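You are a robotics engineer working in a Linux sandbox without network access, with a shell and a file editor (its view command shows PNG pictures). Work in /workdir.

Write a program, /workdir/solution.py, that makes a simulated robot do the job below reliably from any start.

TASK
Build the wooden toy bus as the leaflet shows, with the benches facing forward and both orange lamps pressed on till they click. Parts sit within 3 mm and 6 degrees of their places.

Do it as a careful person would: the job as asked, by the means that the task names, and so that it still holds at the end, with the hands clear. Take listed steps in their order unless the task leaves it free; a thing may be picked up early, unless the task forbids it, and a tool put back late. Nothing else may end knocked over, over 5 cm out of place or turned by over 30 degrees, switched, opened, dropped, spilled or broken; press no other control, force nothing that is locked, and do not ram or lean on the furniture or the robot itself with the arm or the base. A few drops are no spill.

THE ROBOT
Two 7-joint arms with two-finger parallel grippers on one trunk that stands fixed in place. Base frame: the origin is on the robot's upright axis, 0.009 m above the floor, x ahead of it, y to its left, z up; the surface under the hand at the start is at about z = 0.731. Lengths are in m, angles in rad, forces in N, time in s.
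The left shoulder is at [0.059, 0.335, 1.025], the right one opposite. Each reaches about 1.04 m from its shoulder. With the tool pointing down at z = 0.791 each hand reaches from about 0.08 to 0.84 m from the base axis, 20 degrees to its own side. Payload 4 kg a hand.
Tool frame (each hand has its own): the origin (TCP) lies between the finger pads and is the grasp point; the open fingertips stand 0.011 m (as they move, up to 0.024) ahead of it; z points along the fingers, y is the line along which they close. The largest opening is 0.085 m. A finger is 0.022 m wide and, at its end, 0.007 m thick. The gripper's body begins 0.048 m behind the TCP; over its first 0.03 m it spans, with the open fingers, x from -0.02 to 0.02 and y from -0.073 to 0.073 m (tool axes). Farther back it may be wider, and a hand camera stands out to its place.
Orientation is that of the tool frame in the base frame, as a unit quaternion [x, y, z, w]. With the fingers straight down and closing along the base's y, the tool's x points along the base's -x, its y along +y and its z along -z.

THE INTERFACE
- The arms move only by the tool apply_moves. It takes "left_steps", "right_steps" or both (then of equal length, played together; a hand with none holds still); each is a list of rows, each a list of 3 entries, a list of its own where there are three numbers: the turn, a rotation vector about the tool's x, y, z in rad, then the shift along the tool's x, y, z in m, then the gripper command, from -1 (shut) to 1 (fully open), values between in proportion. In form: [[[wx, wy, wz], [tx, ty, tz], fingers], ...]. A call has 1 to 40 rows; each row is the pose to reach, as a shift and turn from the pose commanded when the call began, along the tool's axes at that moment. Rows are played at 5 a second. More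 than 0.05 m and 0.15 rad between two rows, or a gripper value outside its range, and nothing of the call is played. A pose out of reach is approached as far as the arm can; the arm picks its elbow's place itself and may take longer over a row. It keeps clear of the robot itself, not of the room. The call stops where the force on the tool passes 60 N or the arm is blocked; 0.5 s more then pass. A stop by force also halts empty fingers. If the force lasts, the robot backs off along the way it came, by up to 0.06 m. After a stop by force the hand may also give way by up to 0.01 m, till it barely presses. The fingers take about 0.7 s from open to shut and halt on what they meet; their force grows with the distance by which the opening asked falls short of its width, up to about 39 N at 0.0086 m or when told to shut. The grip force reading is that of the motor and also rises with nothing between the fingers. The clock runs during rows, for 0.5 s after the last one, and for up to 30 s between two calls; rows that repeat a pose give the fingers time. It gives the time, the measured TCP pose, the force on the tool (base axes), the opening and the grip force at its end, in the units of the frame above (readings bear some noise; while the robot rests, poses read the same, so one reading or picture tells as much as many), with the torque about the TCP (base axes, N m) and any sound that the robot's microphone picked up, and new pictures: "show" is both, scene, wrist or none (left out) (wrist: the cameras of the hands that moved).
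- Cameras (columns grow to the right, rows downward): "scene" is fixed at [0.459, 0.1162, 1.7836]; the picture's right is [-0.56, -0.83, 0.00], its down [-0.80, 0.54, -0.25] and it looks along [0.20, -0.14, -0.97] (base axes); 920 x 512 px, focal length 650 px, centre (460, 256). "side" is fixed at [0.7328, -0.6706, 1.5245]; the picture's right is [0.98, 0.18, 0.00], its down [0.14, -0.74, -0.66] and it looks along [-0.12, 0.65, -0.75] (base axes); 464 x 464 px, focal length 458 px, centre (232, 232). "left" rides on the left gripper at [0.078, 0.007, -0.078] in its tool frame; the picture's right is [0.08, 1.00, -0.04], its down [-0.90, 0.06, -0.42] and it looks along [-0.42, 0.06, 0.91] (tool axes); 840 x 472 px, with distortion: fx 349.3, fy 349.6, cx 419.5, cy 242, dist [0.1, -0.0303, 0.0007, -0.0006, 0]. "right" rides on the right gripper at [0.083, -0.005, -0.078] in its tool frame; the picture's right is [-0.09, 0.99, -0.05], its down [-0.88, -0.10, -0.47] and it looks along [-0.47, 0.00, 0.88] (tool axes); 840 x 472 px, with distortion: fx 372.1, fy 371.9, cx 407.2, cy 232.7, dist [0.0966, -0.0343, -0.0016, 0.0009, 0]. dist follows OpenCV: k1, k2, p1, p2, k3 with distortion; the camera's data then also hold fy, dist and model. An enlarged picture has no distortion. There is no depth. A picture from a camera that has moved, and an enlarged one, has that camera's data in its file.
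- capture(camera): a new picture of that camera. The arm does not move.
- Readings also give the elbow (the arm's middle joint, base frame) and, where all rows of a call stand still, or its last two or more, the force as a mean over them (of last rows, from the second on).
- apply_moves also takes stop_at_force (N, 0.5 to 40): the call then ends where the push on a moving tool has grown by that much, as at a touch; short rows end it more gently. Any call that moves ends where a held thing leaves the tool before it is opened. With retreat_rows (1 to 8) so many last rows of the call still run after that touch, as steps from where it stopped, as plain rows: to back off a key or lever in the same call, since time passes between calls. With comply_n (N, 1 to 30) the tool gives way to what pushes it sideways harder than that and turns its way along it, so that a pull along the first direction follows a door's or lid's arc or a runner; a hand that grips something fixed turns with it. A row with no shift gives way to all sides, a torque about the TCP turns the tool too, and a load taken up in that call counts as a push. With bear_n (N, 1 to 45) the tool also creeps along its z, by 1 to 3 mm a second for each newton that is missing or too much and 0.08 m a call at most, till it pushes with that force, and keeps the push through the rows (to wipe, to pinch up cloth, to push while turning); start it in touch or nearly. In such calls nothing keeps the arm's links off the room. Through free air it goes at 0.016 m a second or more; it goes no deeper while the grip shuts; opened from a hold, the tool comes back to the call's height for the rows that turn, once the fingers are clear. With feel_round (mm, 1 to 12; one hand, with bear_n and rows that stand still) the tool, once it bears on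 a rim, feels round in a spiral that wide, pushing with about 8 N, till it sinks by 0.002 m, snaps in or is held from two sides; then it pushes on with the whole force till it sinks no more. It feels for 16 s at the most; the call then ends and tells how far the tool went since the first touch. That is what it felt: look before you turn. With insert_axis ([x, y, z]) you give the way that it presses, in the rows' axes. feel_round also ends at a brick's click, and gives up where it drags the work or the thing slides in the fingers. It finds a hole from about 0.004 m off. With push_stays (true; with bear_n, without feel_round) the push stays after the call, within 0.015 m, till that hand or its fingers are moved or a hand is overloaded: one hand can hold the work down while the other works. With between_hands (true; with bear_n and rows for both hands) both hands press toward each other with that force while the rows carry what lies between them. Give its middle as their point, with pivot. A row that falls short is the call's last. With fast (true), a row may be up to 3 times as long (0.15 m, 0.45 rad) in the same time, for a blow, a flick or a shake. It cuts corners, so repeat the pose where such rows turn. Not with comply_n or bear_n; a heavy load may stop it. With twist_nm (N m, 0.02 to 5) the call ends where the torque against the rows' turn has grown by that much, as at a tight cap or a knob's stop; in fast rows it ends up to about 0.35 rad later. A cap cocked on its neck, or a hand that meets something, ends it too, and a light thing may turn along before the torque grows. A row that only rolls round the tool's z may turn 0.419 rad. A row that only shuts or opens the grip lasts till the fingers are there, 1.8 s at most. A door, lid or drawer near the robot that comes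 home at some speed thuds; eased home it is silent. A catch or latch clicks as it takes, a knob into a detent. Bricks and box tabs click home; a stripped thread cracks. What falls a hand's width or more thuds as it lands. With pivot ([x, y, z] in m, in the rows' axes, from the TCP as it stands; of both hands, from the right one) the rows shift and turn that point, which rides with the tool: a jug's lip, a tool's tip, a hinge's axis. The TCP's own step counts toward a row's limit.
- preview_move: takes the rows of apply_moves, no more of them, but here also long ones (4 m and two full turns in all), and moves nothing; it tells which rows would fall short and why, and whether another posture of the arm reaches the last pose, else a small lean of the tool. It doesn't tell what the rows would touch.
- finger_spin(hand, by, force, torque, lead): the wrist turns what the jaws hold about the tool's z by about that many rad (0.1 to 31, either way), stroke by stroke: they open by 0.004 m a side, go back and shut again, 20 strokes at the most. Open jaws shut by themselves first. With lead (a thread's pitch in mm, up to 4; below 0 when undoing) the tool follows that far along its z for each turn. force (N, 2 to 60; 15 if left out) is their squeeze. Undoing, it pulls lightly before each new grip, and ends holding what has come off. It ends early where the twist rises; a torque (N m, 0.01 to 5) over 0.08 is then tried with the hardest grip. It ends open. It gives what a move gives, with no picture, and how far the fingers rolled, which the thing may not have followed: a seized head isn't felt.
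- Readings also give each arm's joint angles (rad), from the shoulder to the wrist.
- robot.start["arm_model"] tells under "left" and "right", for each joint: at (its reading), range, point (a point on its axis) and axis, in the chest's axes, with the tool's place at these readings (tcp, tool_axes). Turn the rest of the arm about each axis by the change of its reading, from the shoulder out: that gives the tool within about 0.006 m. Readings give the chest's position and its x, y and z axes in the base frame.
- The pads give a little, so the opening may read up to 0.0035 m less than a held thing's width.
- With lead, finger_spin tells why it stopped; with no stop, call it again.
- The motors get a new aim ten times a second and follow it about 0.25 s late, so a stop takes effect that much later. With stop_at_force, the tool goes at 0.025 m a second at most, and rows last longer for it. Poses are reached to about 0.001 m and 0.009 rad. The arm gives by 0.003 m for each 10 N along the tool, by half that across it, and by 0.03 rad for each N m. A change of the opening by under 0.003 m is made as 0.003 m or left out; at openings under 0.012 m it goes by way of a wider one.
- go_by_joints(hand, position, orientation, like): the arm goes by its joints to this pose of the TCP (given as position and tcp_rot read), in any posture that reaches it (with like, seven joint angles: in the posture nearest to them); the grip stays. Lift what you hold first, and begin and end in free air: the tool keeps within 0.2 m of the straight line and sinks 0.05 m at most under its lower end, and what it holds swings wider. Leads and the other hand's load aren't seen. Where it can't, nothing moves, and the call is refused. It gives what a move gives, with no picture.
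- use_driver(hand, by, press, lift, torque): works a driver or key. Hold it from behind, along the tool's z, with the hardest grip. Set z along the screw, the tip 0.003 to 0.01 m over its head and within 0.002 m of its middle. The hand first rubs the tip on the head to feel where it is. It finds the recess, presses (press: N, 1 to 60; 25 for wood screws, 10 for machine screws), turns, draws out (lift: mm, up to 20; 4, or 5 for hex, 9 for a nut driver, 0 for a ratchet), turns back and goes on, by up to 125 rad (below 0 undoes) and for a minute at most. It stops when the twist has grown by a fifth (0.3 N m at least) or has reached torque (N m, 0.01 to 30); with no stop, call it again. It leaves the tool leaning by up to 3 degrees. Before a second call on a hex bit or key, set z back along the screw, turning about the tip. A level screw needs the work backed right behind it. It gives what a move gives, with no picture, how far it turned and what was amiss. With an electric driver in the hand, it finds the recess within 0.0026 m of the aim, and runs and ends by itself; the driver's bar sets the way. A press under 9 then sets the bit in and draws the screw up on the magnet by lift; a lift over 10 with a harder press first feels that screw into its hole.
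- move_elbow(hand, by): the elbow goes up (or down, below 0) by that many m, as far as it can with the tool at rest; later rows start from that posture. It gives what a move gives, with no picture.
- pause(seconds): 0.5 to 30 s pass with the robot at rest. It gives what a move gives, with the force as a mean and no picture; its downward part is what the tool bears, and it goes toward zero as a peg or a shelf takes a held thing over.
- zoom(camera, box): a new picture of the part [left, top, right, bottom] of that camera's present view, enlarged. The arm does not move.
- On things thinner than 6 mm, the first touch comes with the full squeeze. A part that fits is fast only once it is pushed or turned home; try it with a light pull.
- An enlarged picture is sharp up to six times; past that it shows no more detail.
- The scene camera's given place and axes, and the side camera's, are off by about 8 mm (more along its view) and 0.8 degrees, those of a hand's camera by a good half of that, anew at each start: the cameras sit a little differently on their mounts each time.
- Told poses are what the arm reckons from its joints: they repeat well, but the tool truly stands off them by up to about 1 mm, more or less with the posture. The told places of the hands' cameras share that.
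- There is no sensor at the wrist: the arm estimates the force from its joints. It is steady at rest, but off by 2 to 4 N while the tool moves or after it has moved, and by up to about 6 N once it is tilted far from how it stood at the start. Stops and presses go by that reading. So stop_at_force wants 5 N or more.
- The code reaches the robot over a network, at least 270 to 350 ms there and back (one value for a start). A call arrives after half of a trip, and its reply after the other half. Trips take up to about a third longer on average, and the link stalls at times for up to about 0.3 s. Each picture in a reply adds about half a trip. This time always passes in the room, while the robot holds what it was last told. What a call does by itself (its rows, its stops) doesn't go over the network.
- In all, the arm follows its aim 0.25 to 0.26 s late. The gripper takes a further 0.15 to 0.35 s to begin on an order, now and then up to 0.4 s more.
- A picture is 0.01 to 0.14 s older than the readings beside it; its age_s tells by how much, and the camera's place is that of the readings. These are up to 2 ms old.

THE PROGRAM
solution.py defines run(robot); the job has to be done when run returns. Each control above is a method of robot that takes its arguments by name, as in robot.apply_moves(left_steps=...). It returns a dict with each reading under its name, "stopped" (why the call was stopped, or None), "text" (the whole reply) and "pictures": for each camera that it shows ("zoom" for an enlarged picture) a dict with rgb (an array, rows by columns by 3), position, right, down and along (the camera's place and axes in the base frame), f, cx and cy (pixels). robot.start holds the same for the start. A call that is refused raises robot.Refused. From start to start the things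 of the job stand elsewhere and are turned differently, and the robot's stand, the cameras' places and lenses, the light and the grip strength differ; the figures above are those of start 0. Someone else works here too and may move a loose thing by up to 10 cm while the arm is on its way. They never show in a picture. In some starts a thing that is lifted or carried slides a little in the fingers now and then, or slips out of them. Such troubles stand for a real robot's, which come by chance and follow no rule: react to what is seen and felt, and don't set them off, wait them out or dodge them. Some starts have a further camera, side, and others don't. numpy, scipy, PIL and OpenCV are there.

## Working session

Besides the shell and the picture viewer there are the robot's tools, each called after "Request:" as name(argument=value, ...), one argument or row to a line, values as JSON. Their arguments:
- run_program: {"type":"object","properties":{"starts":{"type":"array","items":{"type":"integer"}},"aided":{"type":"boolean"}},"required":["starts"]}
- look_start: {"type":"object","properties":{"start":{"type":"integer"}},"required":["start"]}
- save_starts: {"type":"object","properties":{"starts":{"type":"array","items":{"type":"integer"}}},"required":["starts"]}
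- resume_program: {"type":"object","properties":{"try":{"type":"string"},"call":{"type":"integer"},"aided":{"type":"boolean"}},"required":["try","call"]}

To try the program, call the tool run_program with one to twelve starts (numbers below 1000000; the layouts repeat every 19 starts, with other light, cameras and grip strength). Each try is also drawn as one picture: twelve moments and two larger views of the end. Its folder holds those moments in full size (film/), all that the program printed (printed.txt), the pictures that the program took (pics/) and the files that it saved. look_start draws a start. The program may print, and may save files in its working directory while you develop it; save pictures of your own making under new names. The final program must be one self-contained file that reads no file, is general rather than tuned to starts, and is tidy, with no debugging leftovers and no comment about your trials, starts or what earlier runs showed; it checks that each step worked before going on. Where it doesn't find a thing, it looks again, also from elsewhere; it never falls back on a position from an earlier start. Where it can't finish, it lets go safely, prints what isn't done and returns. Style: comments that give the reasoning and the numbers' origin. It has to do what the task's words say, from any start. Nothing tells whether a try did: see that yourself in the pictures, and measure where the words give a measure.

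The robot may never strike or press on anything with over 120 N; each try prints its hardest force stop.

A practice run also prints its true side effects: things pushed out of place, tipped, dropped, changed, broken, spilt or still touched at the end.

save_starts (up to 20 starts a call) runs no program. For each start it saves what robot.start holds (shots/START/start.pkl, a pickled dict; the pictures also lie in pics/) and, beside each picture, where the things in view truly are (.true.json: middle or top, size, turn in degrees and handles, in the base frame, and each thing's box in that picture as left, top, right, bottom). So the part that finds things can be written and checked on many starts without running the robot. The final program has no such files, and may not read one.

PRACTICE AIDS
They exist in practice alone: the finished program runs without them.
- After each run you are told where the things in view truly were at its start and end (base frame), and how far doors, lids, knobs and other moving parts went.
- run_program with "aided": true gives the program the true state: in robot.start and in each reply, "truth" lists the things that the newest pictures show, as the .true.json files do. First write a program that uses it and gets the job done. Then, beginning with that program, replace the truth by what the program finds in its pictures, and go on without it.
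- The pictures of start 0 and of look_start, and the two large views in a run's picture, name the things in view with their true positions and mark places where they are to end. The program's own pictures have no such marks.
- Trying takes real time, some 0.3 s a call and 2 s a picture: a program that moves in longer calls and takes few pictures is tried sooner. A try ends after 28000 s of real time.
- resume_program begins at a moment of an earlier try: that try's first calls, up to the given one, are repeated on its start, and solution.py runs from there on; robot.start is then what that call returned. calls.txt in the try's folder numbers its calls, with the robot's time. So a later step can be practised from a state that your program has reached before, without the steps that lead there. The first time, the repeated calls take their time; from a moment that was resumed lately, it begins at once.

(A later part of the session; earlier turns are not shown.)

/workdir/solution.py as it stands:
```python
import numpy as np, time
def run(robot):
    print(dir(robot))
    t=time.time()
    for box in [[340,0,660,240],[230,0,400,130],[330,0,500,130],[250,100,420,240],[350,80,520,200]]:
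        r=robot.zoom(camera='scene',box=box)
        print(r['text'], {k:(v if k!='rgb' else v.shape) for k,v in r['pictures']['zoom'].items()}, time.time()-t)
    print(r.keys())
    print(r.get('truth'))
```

Request:
run_program(
  starts=[2],
  aided=true,
)

```text
start 2: the program ran to its end; ended at 3 s after 5 calls; force stops 0; side effects: none; picture: runs/002_start2/film.png
truly, at the start (base frame, m): toy bus chassis middle [0.619, -0.008, 0.771], turned -97.0 degrees; green toy bench middle [0.551, 0.29, 0.756], turned -75.0 degrees; red toy bench middle [0.714, 0.022, 0.756], turned 156.0 degrees; blue toy bench middle [0.774, 0.262, 0.756], turned -172.0 degrees; yellow toy bench middle [0.789, 0.379, 0.756], turned -2.0 degrees; blue toy bonnet middle [0.72, 0.456, 0.751], turned 161.0 degrees; green back panel middle [0.661, 0.392, 0.792], turned -179.0 degrees; white windscreen frame middle [0.662, 0.351, 0.792], turned -179.0 degrees; orange toy ladder middle [0.663, 0.31, 0.795], turned -179.0 degrees; silver toy grille middle [0.664, 0.268, 0.767], turned -179.0 degrees; red roof sign middle [0.665, 0.227, 0.762], turned -179.0 degrees; yellow toy roof middle [0.749, -0.203, 0.745], turned 101.0 degrees; red toy drum middle [0.701, -0.435, 0.75], turned -149.0 degrees; brown toy trunk middle [0.475, -0.181, 0.75], turned 22.0 degrees; toy coffee bale middle [0.459, -0.362, 0.753], turned -91.0 degrees; silver toy churn middle [0.556, -0.329, 0.756], turned 88.0 degrees
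truly, at the end (base frame, m): toy bus chassis middle [0.619, -0.008, 0.771], turned -97.0 degrees; green toy bench middle [0.551, 0.29, 0.756], turned -75.0 degrees; red toy bench middle [0.714, 0.022, 0.756], turned 156.0 degrees; blue toy bench middle [0.774, 0.262, 0.756], turned -172.0 degrees; yellow toy bench middle [0.789, 0.379, 0.756], turned -2.0 degrees; blue toy bonnet middle [0.72, 0.456, 0.751], turned 161.0 degrees; green back panel middle [0.661, 0.392, 0.792], turned -179.0 degrees; white windscreen frame middle [0.662, 0.351, 0.792], turned -179.0 degrees; orange toy ladder middle [0.663, 0.31, 0.795], turned -179.0 degrees; silver toy grille middle [0.664, 0.268, 0.767], turned -179.0 degrees; red roof sign middle [0.665, 0.227, 0.762], turned -179.0 degrees; yellow toy roof middle [0.749, -0.203, 0.745], turned 101.0 degrees; red toy drum middle [0.701, -0.435, 0.75], turned -149.0 degrees; brown toy trunk middle [0.475, -0.181, 0.75], turned 22.0 degrees; toy coffee bale middle [0.459, -0.362, 0.753], turned -91.0 degrees; silver toy churn middle [0.556, -0.329, 0.756], turned 88.0 degrees
 3)} 3.939959764480591
dict_keys(['stopped', 'text', '4.27 times; it has an f, cx and cy of its own', 'truth', 'pictures'])
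[{'name': 'toy bus chassis', 'centre': [0.619, -0.008, 0.771], 'size': [0.281, 0.092, 0.031], 'yaw': -97.0, 'tilt': 0, 'foot_top_z': [0.755, 0.787]}, {'name': 'green toy bench', 'centre': [0.551, 0.29, 0.756], 'size': [0.028, 0.085, 0.045], 'yaw': -75.0, 'tilt': 0, 'foot_top_z': [0.734, 0.779]}, {'name': 'red toy bench', 'centre': [0.714, 0.022, 0.756], 'size': [0.028, 0.085, 0.045], 'yaw': 156.0, 'tilt': 0, 'foot_top_z': [0.734, 0.779]}, {'name': 'blue toy bench', 'centre': [0.774, 0.262, 0.756], 'size': [0.028, 0.085, 0.045], 'yaw': -172.0, 'tilt': 0, 'foot_top_z': [0.734, 0.779]}, {'name': 'yellow toy bench', 'centre': [0.789, 0.379, 0.756], 'size': [0.028, 0.085, 0.045], 'yaw': -2.0, 'tilt': 0, 'foot_top_z': [0.734, 0.779]}, {'name': 'blue toy bonnet', 'centre': [0.72, 0.456, 0.751], 'size': [0.061, 0.045, 0.035], 'yaw': 161.0, 'tilt': 0, 'foot_top_z': [0.734, 0.769]}, {'name': 'green back panel', 'centre': [0.661, 0.392, 0.792], 'size': [0.085, 0.008, 0.103], 'yaw': -179.0, 'tilt': 0, 'foot_top_z': [0.74, 0.844]}, {'name': 'white windscreen frame', 'centre': [0.662, 0.351, 0.792], 'size': [0.085, 0.008, 0.103], 'yaw': -179.0, 'tilt': 0, 'foot_top_z': [0.74, 0.844]}, {'name': 'orange toy ladder', 'centre': [0.663, 0.31, 0.795], 'size': [0.049, 0.008, 0.111], 'yaw': -179.0, 'tilt': 0, 'foot_top_z': [0.74, 0.851]}, {'name': 'silver toy grille', 'centre': [0.664, 0.268, 0.767], 'size': [0.045, 0.008, 0.052], 'yaw': -179.0, 'tilt': 0, 'foot_top_z': [0.74, 0.793]}, {'name': 'red roof sign', 'centre': [0.665, 0.227, 0.762], 'size': [0.079, 0.008, 0.033], 'yaw': -179.0, 'tilt': 0, 'foot_top_z': [0.745, 0.779]}, {'name': 'yellow toy roof', 'centre': [0.749, -0.203, 0.745], 'size': [0.242, 0.098, 0.024], 'yaw': 101.0, 'tilt': 0, 'foot_top_z': [0.734, 0.757]}, {'name': 'red toy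 drum', 'centre': [0.701, -0.435, 0.75], 'size': [0.031, 0.031, 0.033], 'yaw': -149.0, 'tilt': 0, 'foot_top_z': [0.734, 0.767]}, {'name': 'brown toy trunk', 'centre': [0.475, -0.181, 0.75], 'size': [0.022, 0.047, 0.033], 'yaw': 22.0, 'tilt': 0, 'foot_top_z': [0.734, 0.767]}, {'name': 'toy coffee bale', 'centre': [0.459, -0.362, 0.753], 'size': [0.028, 0.043, 0.038], 'yaw': -91.0, 'tilt': 0, 'foot_top_z': [0.734, 0.772]}, {'name': 'silver toy churn', 'centre': [0.556, -0.329, 0.756], 'size': [0.029, 0.029, 0.044], 'yaw': 88.0, 'tilt': 0, 'foot_top_z': [0.734, 0.778]}]
```

```bash
cd /workdir && ls -R runs | head -40; cut -c1-900 runs/002_start2/printed.txt | head; cat runs/002_start2/calls.txt
```

```text
runs:
002_start2

runs/002_start2:
calls.txt
film
film.png
pics
printed.txt
solution.py

runs/002_start2/film:
00_0s.png
01_0s.png
02_0s.png
03_0s.png
04_0s.png
05_0s.png
06_3s.png
07_3s.png
08_3s.png
09_3s.png
10_3s.png
11_3s.png

runs/002_start2/pics:
000_left.json
000_left.png
000_right.json
000_right.png
000_scene.json
000_scene.png
000_side.json
000_side.png
001_zoom.json
001_zoom.png
002_zoom.json
002_zoom.png
003_zoom.json
003_zoom.png
['Refused', '__class__', '__copy__', '__deepcopy__', '__delattr__', '__dict__', '__dir__', '__doc__', '__eq__', '__firstlineno__', '__format__', '__ge__', '__getattr__', '__getattribute__', '__getstate__', '__gt__', '__hash__', '__init__', '__init_subclass__', '__le__', '__lt__', '__module__', '__ne__', '__new__', '__reduce__', '__reduce_ex__', '__repr__', '__setattr__', '__sizeof__', '__static_attributes__', '__str__', '__subclasshook__', '__weakref__', '_answer', '_n', 'start']
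2.13 times; it has an f, cx and cy of its own {'position': array([0.4242, 0.2493, 1.8312]), 'right': array([-0.6387, -0.7694,  0.    ]), 'down': array([-0.7273,  0.6038, -0.3264]), 'along': array([ 0.2511, -0.2085, -0.9452]), 'f': 1206.2, 'cx': 374.7, 'cy': 546.1, 'age_s': 0.036, 'rgb': (512, 920, 3)} 0.7002248764038086
3.94 times; it has an f, cx and cy of its own {'position': array([0.4242, 0.2493, 1.8312]), 'right': array([-0.6387, -0.7694,  0.    ]), 'down': array([-0.7273,  0.6038, -0.3264]), 'along': array([ 0.2511, -0.2085, -0.9452]), 'f': 2226.8, 'cx': 1031.1, 'cy': 1008.2, 'age_s': 0.034, 'rgb': (512, 920, 3)} 1.4871540069580078
3.94 times; it has an f, cx and cy of its own {'position': array([0.4242, 0.2493, 1.8312]), 'right': array([-0.6387, -0.7694,  0.    ]), 'down': array([-0.7273,  0.6038, -0.3264]), 'along': array([ 0.2511, -0.2085, -0.9452]), 'f': 2226.8, 'cx': 637.2, 'cy': 1008.2, 'age_s': 0.032, 'rgb': (512, 920, 3)} 2.315488815307617
3.66 times; it has an f, cx and cy of its own {'position': array([0.4242, 0.2493, 1.8312]), 'right': array([-0.6387, -0.7694,  0.    ]), 'down': array([-0.7273,  0.6038, -0.3264]), 'along': array([ 0.2511, -0.2085, -0.9452]), 'f': 2067.7, 'cx': 917.1, 'cy': 570.5, 'age_s': 0.029, 'rgb': (512, 920, 3)} 3.1475634574890137
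4.27 times; it has an f, cx and cy of its own {'position': array([0.4242, 0.2493, 1.8312]), 'right': array([-0.6387, -0.7694,  0.    ]), 'down': array([-0.7273,  0.6038, -0.3264]), 'along': array([ 0.2511, -0.2085, -0.9452]), 'f': 2412.3, 'cx': 566.7, 'cy': 750.9, 'age_s': 0.037, 'rgb': (512, 920, 3)} 3.939959764480591
dict_keys(['stopped', 'text', '4.27 times; it has an f, cx and cy of its own', 'truth', 'pictures'])
[{'name': 'toy bus chassis', 'centre': [0.619, -0.008, 0.771], 'size': [0.281, 0.092, 0.031], 'yaw': -97.0, 'tilt': 0, 'foot_top_z': [0.755, 0.787]}, {'name': 'green toy bench', 'centre': [0.551, 0.29, 0.756], 'size': [0.028, 0.085, 0.045], 'yaw': -75.0, 'tilt': 0, 'foot_top_z': [0.734, 0.779]}, {'name': 'red toy bench', 'centre': [0.714, 0.022, 0.756], 'size': [0.028, 0.085, 0.045], 'yaw': 156.0, 'tilt': 0, 'foot_top_z': [0.734, 0.779]}, {'name': 'blue toy bench', 'centre': [0.774, 0.262, 0.756], 'size': [0.028, 0.085, 0.045], 'yaw': -172.0, 'tilt': 0, 'foot_top_z': [0.734, 0.779]}, {'name': 'yellow toy bench', 'centre': [0.789, 0.379, 0.756], 'size': [0.028, 0.085, 0.045], 'yaw': -2.0, 'tilt': 0, 'foot_top_z': [0.734, 0.779]}, {'name': 'blue toy bonnet', 'centre': [0.72, 0.456, 0.751], 'size': [0.061, 0.045, 0.035], 'yaw': 161.0, 'tilt': 0, 'foot_top_z': [0.734, 0.769]}, {'name': 'gree
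1 0.2 s zoom
2 0.8 s zoom
3 1.3 s zoom
4 1.8 s zoom
5 2.4 s zoom
```

```bash
cd /workdir && cat > mont.py <<'E'
import sys
from PIL import Image
def mont(files,out,cols=2,scale=1.0):
    ims=[Image.open(f).convert('RGB') if isinstance(f,str) else Image.fromarray(f) for f in files]
    ims=[i.resize((int(i.width*scale),int(i.height*scale)),Image.LANCZOS) for i in ims]
    w=max(i.width for i in ims);h=max(i.height for i in ims)
    im=Image.new('RGB',(w*cols,h*((len(ims)+cols-1)//cols)))
    for k,i in enumerate(ims): im.paste(i,((k%cols)*w,(k//cols)*h))
    im.save(out)
if __name__=='__main__':
    mont(sys.argv[4:],sys.argv[1],int(sys.argv[2]),float(sys.argv[3]))
E
python3 mont.py pics/m.png 2 1 runs/002_start2/pics/00[2-5]_zoom.png
```

```text
(no output)
```

View /workdir/pics/m.png

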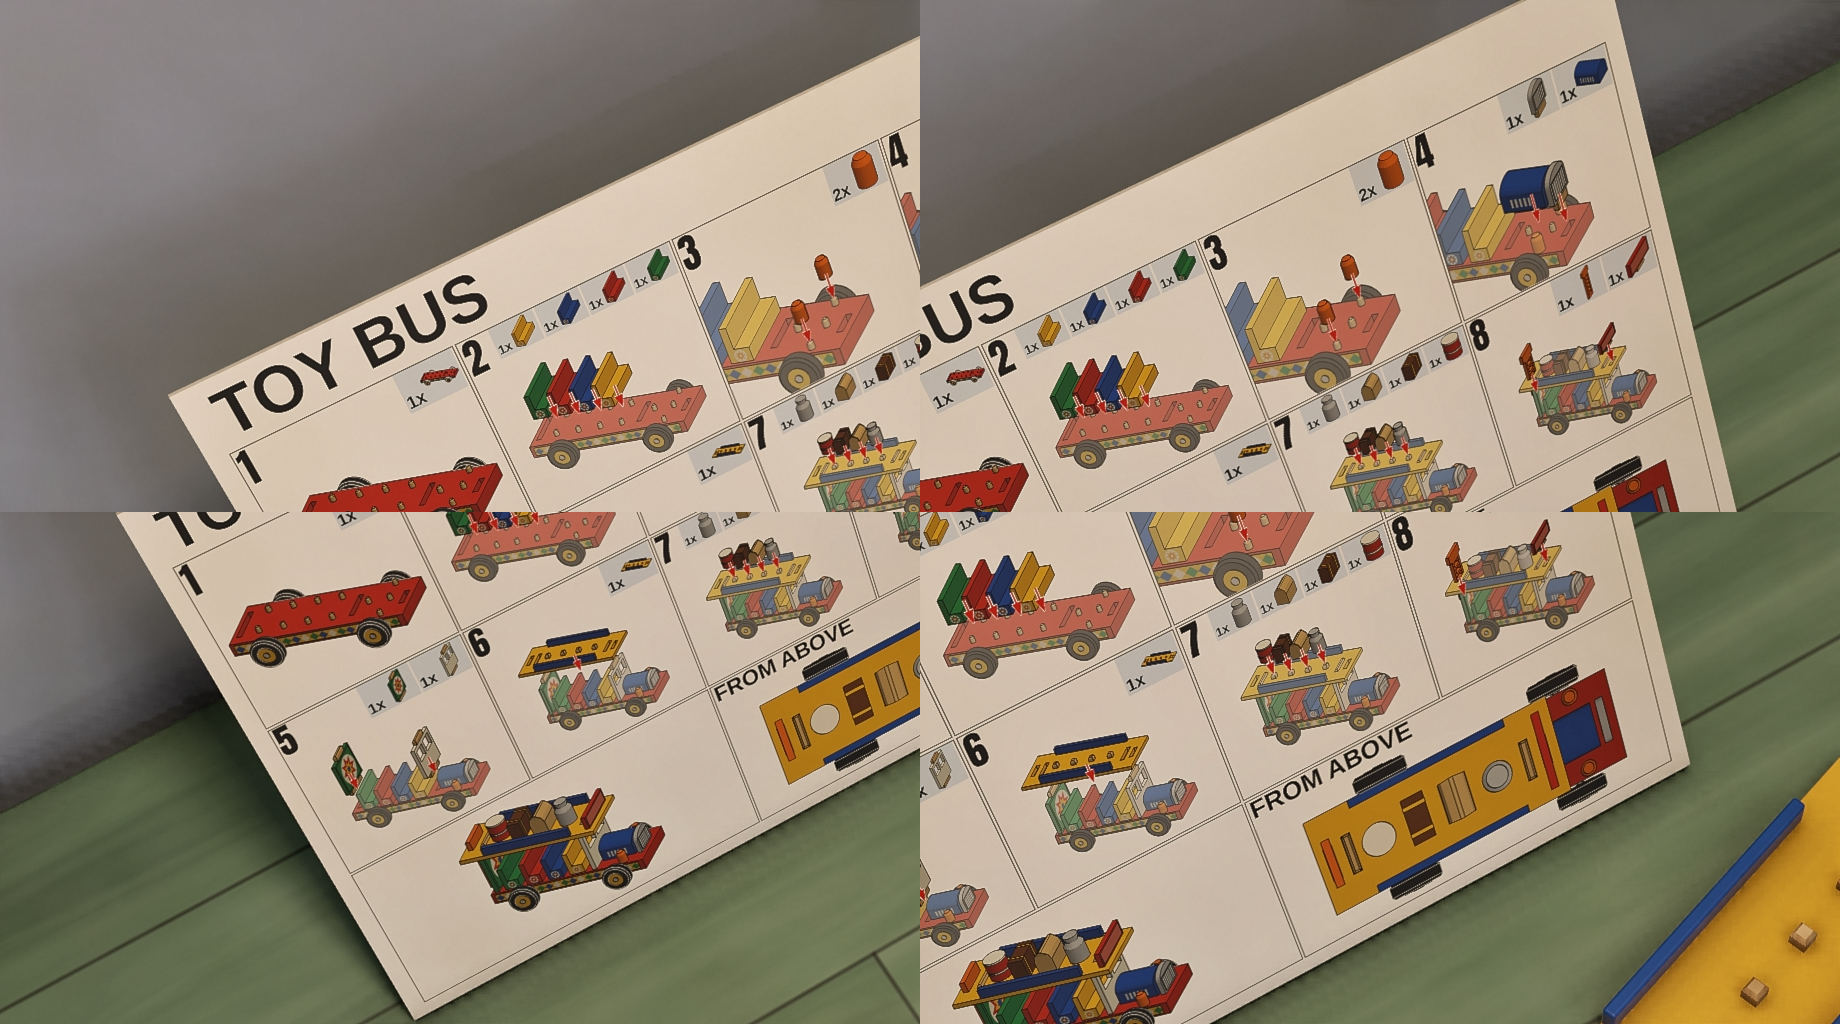

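```bash
mkdir -p /workdir/dev && cd /workdir && cat > dev/base0.py <<'E'
import numpy as np, time, json, pickle
from scipy.spatial.transform import Rotation as Rot
DOWN=np.diag([-1.,1.,-1.])
def rz(a): return Rot.from_rotvec([0,0,a]).as_matrix()
def ry(a): return Rot.from_rotvec([0,a,0]).as_matrix()
def rx(a): return Rot.from_rotvec([a,0,0]).as_matrix()
def down(yaw=0,pitch=0): return rz(yaw)@ry(-pitch)@DOWN
class Arm:
    def __init__(s,robot,side):
        s.robot=robot;s.side=side
        s.p=np.array(robot.start[side+'_position']);s.R=Rot.from_quat(robot.start[side+'_tcp_rot']).as_matrix();s.g=1.0
        s.last=robot.start
    def rows(s,way,step=0.045,turn=0.14):
        out=[];p,R=s.p,s.R
        for (q,Q,g) in way:
            q=p if q is None else np.array(q,float);Q=R if Q is None else Q
            g=s.g if g is None else g
            w=Rot.from_matrix(R.T@Q).as_rotvec()
            n=max(1,int(np.ceil(max(np.linalg.norm(q-p)/step,np.linalg.norm(w)/turn))))
            for i in range(1,n+1): out.append((p+(q-p)*i/n,R@Rot.from_rotvec(w*i/n).as_matrix(),g))
            p,R=q,Q
        return out
    def go(s,p=None,R=None,g=None,way=None,step=0.045,turn=0.14,log=True,**kw):
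        poses=s.rows(way or [(p,R,g)],step,turn)
        while poses:
            part,poses=poses[:40],poses[40:]
            rows=[[Rot.from_matrix(s.R.T@Q).as_rotvec().tolist(),(s.R.T@(q-s.p)).tolist(),float(g)] for q,Q,g in part]
            r=s.robot.apply_moves(**{s.side+'_steps':rows},**kw)
            s.p,s.R,s.g=part[-1];s.last=r
            mp=np.array(r[s.side+'_position']);mR=Rot.from_quat(r[s.side+'_tcp_rot']).as_matrix()
            s.mp,s.mR=mp,mR
            if log: print(s.side,'t',r['t'],'to',s.p.round(4),'err mm',((mp-s.p)*1000).round(1),'rot mrad',(Rot.from_matrix(mR@s.R.T).as_rotvec()*1000).round(1),'F',r[s.side+'_ft_force'],'w',r[s.side+'_grip_width'],'j',r[s.side+'_joint angles'],r['stopped'])
            if r['stopped'] or np.linalg.norm(mp-s.p)>0.01:
                print(r['text']); s.p,s.R=mp,mR; break
        return r
def proj(pic,P):
    d=np.asarray(P)-pic['position'];x=d@pic['right']/(d@pic['along']);y=d@pic['down']/(d@pic['along'])
    if 'dist' in pic:
        k1,k2,p1,p2,k3=pic['dist'];r2=x*x+y*y;k=1+k1*r2+k2*r2*r2
        x,y=x*k+2*p1*x*y+p2*(r2+2*x*x),y*k+p1*(r2+2*y*y)+2*p2*x*y
    return np.stack([pic['cx']+pic['f']*x,pic['cy']+pic.get('fy',pic['f'])*y],-1)
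def zoom_at(robot,cam,pic,P,half):
    u=proj(pic,P);h=half*pic['f']/((np.asarray(P)-pic['position'])@pic['along'])
    H,W=pic['rgb'].shape[:2];w=h*W/H
    return robot.zoom(camera=cam,box=[int(max(0,u[0]-w)),int(max(0,u[1]-h)),int(min(W,u[0]+w)),int(min(H,u[1]+h))])
E
cat > dev/p1.py <<'E'
def run(robot):
    T={t['name']:t for t in robot.start['truth']}
    L,R=Arm(robot,'left'),Arm(robot,'right')
    def look(a,P,dist,yaw=0,pitch=0,half=0.05):
        Q=down(yaw,pitch); cam=np.array([0.08,0,-0.078]); d=np.array([-0.25,0,0.97])
        p=np.array(P)-Q@(cam+d*dist)
        r=a.go(p,Q,show='wrist')
        z=zoom_at(robot,a.side,r['pictures'][a.side],P,half)
        return r
    L.go([0.45,0.5,1.05],down())
    c=np.array(T['toy bus chassis']['centre'])
    r=look(R,c,0.3,half=0.09)
    print(r['text']);print(r.keys())
    look(R,c+[0,-0.09,0],0.22,half=0.055)
    look(R,c+[0,-0.09,0],0.22,pitch=0.7,half=0.045)
    look(R,c+[0,0.09,0],0.22,pitch=0.7,half=0.045)
    c=np.array(T['yellow toy roof']['centre'])
    look(R,c,0.28,half=0.08)
    look(R,c,0.28,pitch=0.75,half=0.07)
    for n in ['red toy drum','brown toy trunk','toy coffee bale','silver toy churn']:
        look(R,T[n]['centre'],0.26,pitch=0.6,half=0.035)
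    R.go([0.45,-0.4,1.05],down())
    c=np.array(T['orange toy ladder']['centre'])
    look(L,c,0.3,half=0.08)
    look(L,c,0.3,pitch=0.7,half=0.08)
    look(L,c,0.3,pitch=0.6,yaw=0.9,half=0.08)
    look(L,c,0.3,pitch=0.6,yaw=-0.5,half=0.08)
    for n in ['green toy bench','blue toy bench','blue toy bonnet']:
        look(L,T[n]['centre'],0.34,pitch=0.4,half=0.045)
E
cat dev/base0.py dev/p1.py > solution.py
```

```text
(no output)
```

Request:
run_program(
  starts=[2],
  aided=true,
)

```text
start 2: the program ran to its end; ended at 64 s after 36 calls; force stops 0; side effects: none; picture: runs/003_start2/film.png
truly, at the start (base frame, m): toy bus chassis middle [0.619, -0.008, 0.771], turned -97.0 degrees; green toy bench middle [0.551, 0.29, 0.756], turned -75.0 degrees; red toy bench middle [0.714, 0.022, 0.756], turned 156.0 degrees; blue toy bench middle [0.774, 0.262, 0.756], turned -172.0 degrees; yellow toy bench middle [0.789, 0.379, 0.756], turned -2.0 degrees; blue toy bonnet middle [0.72, 0.456, 0.751], turned 161.0 degrees; green back panel middle [0.661, 0.392, 0.792], turned -179.0 degrees; white windscreen frame middle [0.662, 0.351, 0.792], turned -179.0 degrees; orange toy ladder middle [0.663, 0.31, 0.795], turned -179.0 degrees; silver toy grille middle [0.664, 0.268, 0.767], turned -179.0 degrees; red roof sign middle [0.665, 0.227, 0.762], turned -179.0 degrees; yellow toy roof middle [0.749, -0.203, 0.745], turned 101.0 degrees; red toy drum middle [0.701, -0.435, 0.75], turned -149.0 degrees; brown toy trunk middle [0.475, -0.181, 0.75], turned 22.0 degrees; toy coffee bale middle [0.459, -0.362, 0.753], turned -91.0 degrees; silver toy churn middle [0.556, -0.329, 0.756], turned 88.0 degrees
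truly, at the end (base frame, m): toy bus chassis middle [0.619, -0.008, 0.771], turned -97.0 degrees; green toy bench middle [0.551, 0.29, 0.756], turned -75.0 degrees; red toy bench middle [0.714, 0.022, 0.756], turned 156.0 degrees; blue toy bench middle [0.774, 0.262, 0.756], turned -172.0 degrees; yellow toy bench middle [0.789, 0.379, 0.756], turned -2.0 degrees; blue toy bonnet middle [0.72, 0.456, 0.751], turned 161.0 degrees; green back panel middle [0.661, 0.392, 0.792], turned -179.0 degrees; white windscreen frame middle [0.662, 0.351, 0.792], turned -179.0 degrees; orange toy ladder middle [0.663, 0.31, 0.795], turned -179.0 degrees; silver toy grille middle [0.664, 0.268, 0.767], turned -179.0 degrees; red roof sign middle [0.665, 0.227, 0.762], turned -179.0 degrees; yellow toy roof middle [0.749, -0.203, 0.745], turned 101.0 degrees; red toy drum middle [0.701, -0.435, 0.75], turned -149.0 degrees; brown toy trunk middle [0.475, -0.181, 0.75], turned 22.0 degrees; toy coffee bale middle [0.459, -0.362, 0.753], turned -91.0 degrees; silver toy churn middle [0.556, -0.329, 0.756], turned 88.0 degrees
, 0.81] None
t: 35.3
left_position: [0.4503, 0.4989, 1.05]
left_tcp_rot: [0.001, 1.0, 0.0, 0.001]
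left_ft_force: [0.7, -0.3, 1.7]
left_torque: [0.04, -0.08, -0.11]
left_grip_width: 0.0852
left_finger_force: 0.1
left_joint angles: [-1.155, 0.552, -1.237, 1.482, 0.522, 1.473, 3.058]
left_elbow: [0.1378, 0.5309, 1.386]
right_position: [0.3834, -0.1941, 0.8953]
right_tcp_rot: [-0.001, 0.953, 0.0, 0.302]
right_ft_force: [0.7, -2.0, -1.0]
right_torque: [0.06, -0.3, 0.26]
right_grip_width: 0.0852
right_finger_force: 0.1
right_joint angles: [-0.258, 0.705, -1.497, 2.532, 1.6, 1.225, 0.81]
right_elbow: [0.3159, -0.409, 1.3491]
right hand out of reach, approached as far as the arm can: row 1 (row 1: joint 4 at its end (1 is at the shoulder); short by 0.017 m and 0.0 rad)
right joints allow a turn about the tool's z of: [3.84, -2.269]
chest position: [-0.0001, -0.0001, 1.0247]
chest axes: [[1.0, 0.0, 0.0], [0.0, 1.0, 0.0], [0.0, 0.0, 1.0]]
right t 37.7 to [ 0.47   -0.329   0.9082] err mm [-0.8 -1.5  0.8] rot mrad [ 1.9 -1.1  0.6] F [0.1, -1.7, 0.7] w 0.0852 j [-1.011, 0.819, -1.588, 2.409, 1.709, 0.967, 1.503] None
right t 40.5 to [ 0.45 -0.4   1.05] err mm [-1.1 -0.4  1. ] rot mrad [ 0. -6.  0.] F [2.1, 0.7, -0.1] w 0.0852 j [-1.033, 0.808, -1.733, 1.576, 0.803, 1.679, 2.487] None
left t 42.9 to [0.668 0.31  1.008] err mm [ 0.7 -2.3 -1.1] rot mrad [-0.  2. -2.] F [0.9, 0.6, 2.3] w 0.0852 j [-0.269, 0.934, -0.993, 0.796, 0.744, 1.676, 2.768] None
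left t 47.1 to [0.5296 0.31   0.9611] err mm [ 0.4  0.  -0.4] rot mrad [-3.3  4.   3.1] F [1.3, 1.1, -2.2] w 0.0852 j [-0.85, 0.389, -1.159, 2.251, 1.627, 0.447, 1.532] None
left t 50.1 to [0.5908 0.219  0.9736] err mm [ 0.6 -0.1 -0.5] rot mrad [-0.3  2.   1.5] F [0.5, 1.2, -2.5] w 0.0852 j [0.035, 0.705, -0.852, 1.524, 1.129, 1.414, 1.086] None
left t 54.0 to [0.5611 0.3657 0.9736] err mm [0.4 0.3 0.2] rot mrad [-5.6 -4.2  1.5] F [0.2, 1.2, -1.5] w 0.0852 j [-1.164, 1.145, -1.812, 1.929, 1.299, 1.058, 2.761] None
left t 56.3 to [0.4483 0.29   0.986 ] err mm [-0.3  0.  -0.2] rot mrad [-0.8 -2.6  3.9] F [0.3, 1.2, -1.3] w 0.0852 j [-1.079, 0.52, -1.686, 2.115, 0.956, 0.93, 2.065] None
left t 59.6 to [0.6713 0.262  0.986 ] err mm [0.1 0.  0.5] rot mrad [-3.9 -0.7 -0.8] F [-0.5, 0.7, -1.8] w 0.0852 j [-0.485, 0.84, -1.251, 1.431, 1.093, 1.15, 2.293] None
left t 63.0 to [0.6173 0.456  0.981 ] err mm [ 0.2 -0.9  0.1] rot mrad [-2.  -0.7 -0.4] F [-1.1, 0.9, -1.5] w 0.0852 j [-1.002, 0.857, -1.398, 1.587, 1.051, 1.077, 2.611] None
```

```bash
cd /workdir && head -30 runs/003_start2/printed.txt | cut -c1-420; ls runs/003_start2/pics/*zoom.png | wc -l; F=(runs/003_start2/pics/*zoom.png); python3 mont.py pics/m.png 2 1 ${F[@]:0:6}; python3 mont.py pics/m2.png 2 1 ${F[@]:10:6};  python3 mont.py pics/m3.png 3 0.7 ${F[@]:6:4} ${F[16]} runs/003_start2/pics/002_right.png
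```

```text
left t 2.9 to [0.45 0.5  1.05] err mm [ 0.1 -1.   0.2] rot mrad [-0. -2. -2.] F [0.1, 0.4, 1.7] w 0.0852 j [-1.155, 0.552, -1.239, 1.482, 0.522, 1.475, 3.06] None
right t 5.2 to [ 0.624 -0.008  0.984] err mm [ 0.5  0.3 -0.6] rot mrad [-4.  2.  0.] F [0.9, 0.7, 1.5] w 0.0852 j [0.325, 1.031, -0.874, 0.567, 0.728, 1.714, 2.388] None
t: 5.2
left_position: [0.45, 0.499, 1.0503]
left_tcp_rot: [0.001, 1.0, 0.0, 0.001]
left_ft_force: [0.7, 0.5, 2.4]
left_torque: [-0.15, -0.02, 0.08]
left_grip_width: 0.0852
left_finger_force: 0.0
left_joint angles: [-1.157, 0.552, -1.239, 1.484, 0.522, 1.473, 3.06]
left_elbow: [0.1378, 0.5309, 1.386]
right_position: [0.6245, -0.0077, 0.9834]
right_tcp_rot: [0.0, 1.0, -0.002, -0.001]
right_ft_force: [0.9, 0.7, 1.5]
right_torque: [-0.11, -0.08, -0.06]
right_grip_width: 0.0852
right_finger_force: 0.0
right_joint angles: [0.325, 1.031, -0.874, 0.567, 0.728, 1.714, 2.388]
right_elbow: [0.402, -0.223, 1.245]
right joints allow a turn about the tool's z of: [5.76, -0.698]
chest position: [-0.0001, -0.0001, 1.0247]
chest axes: [[1.0, 0.0, 0.0], [0.0, 1.0, 0.0], [0.0, 0.0, 1.0]]
dict_keys(['stopped', 'text', 't', 'left_position', 'left_tcp_rot', 'left_ft_force', 'left_torque', 'left_grip_width', 'left_finger_force', 'left_joint angles', 'left_elbow', 'right_position', 'right_tcp_rot', 'right_ft_force', 'right_torque', 'right_grip_width', 'right_finger_force', 'right_joint angles', 'right_elbow', "right joints allow a turn about the tool's z of", 'chest position', 'chest axes', 'truth', 'pict
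right t 7.4 to [ 0.644  -0.098   0.9064] err mm [-0.5  0.6 -0.4] rot mrad [2. 0. 2.] F [-0.4, 0.9, 1.5] w 0.0852 j [0.061, 1.033, -0.918, 0.923, 0.754, 1.461, 2.391] None
right t 10.6 to [ 0.5509 -0.098   0.8907] err mm [-0.5  0.2  0.1] rot mrad [ 3.1 -2.3  3.3] F [0.5, -2.0, 0.8] w 0.0852 j [0.281, 0.578, -0.539, 2.058, 1.679, 0.688, 1.011] None
right t 13.7 to [0.5509 0.082  0.8907] err mm [ 0.5 -0.8  0.2] rot mrad [ 1.9 -0.4  0.7] F [1.4, -3.6, 0.6] w 0.0852 j [0.602, 0.803, -0.586, 1.597, 1.408, 0.965, 1.215] None
right t 18.0 to [ 0.759  -0.203   0.9386] err mm [-5.1  6.  -1.4] rot mrad [ -0. -20.   2.] F [2.0, -1.0, 1.1] w 0.0852 j [0.175, 1.26, -0.841, 0.061, 0.833, 1.822, 2.923] None
right t 23.3 to [ 0.6244 -0.203   0.8935] err mm [-4.6  6.  -3.9] rot mrad [  4.5 -18.8  -0.4] F [1.6, -4.4, 1.5] w 0.0852 j [-0.112, 0.654, -0.675, 2.075, 2.018, 0.661, 0.991] None
right t 26.9 to [ 0.615  -0.435   0.9022] err mm [-4.7  7.1 -5.1] rot mrad [  3.2 -20.1   3.1] F [0.1, -2.6, 1.3] w 0.0852 j [-0.305, 0.478, -0.058, 2.012, 1.95, -0.138, 1.414] None
right t 31.0 to [ 0.389  -0.181   0.9022] err mm [-4.1  6.8 -9.3] rot mrad [  3.8 -20.1   1.2] F [0.5, -3.5, 2.9] w 0.0852 j [0.066, 0.365, -0.925, 2.506, 1.648, 0.759, 0.757] None
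17
```

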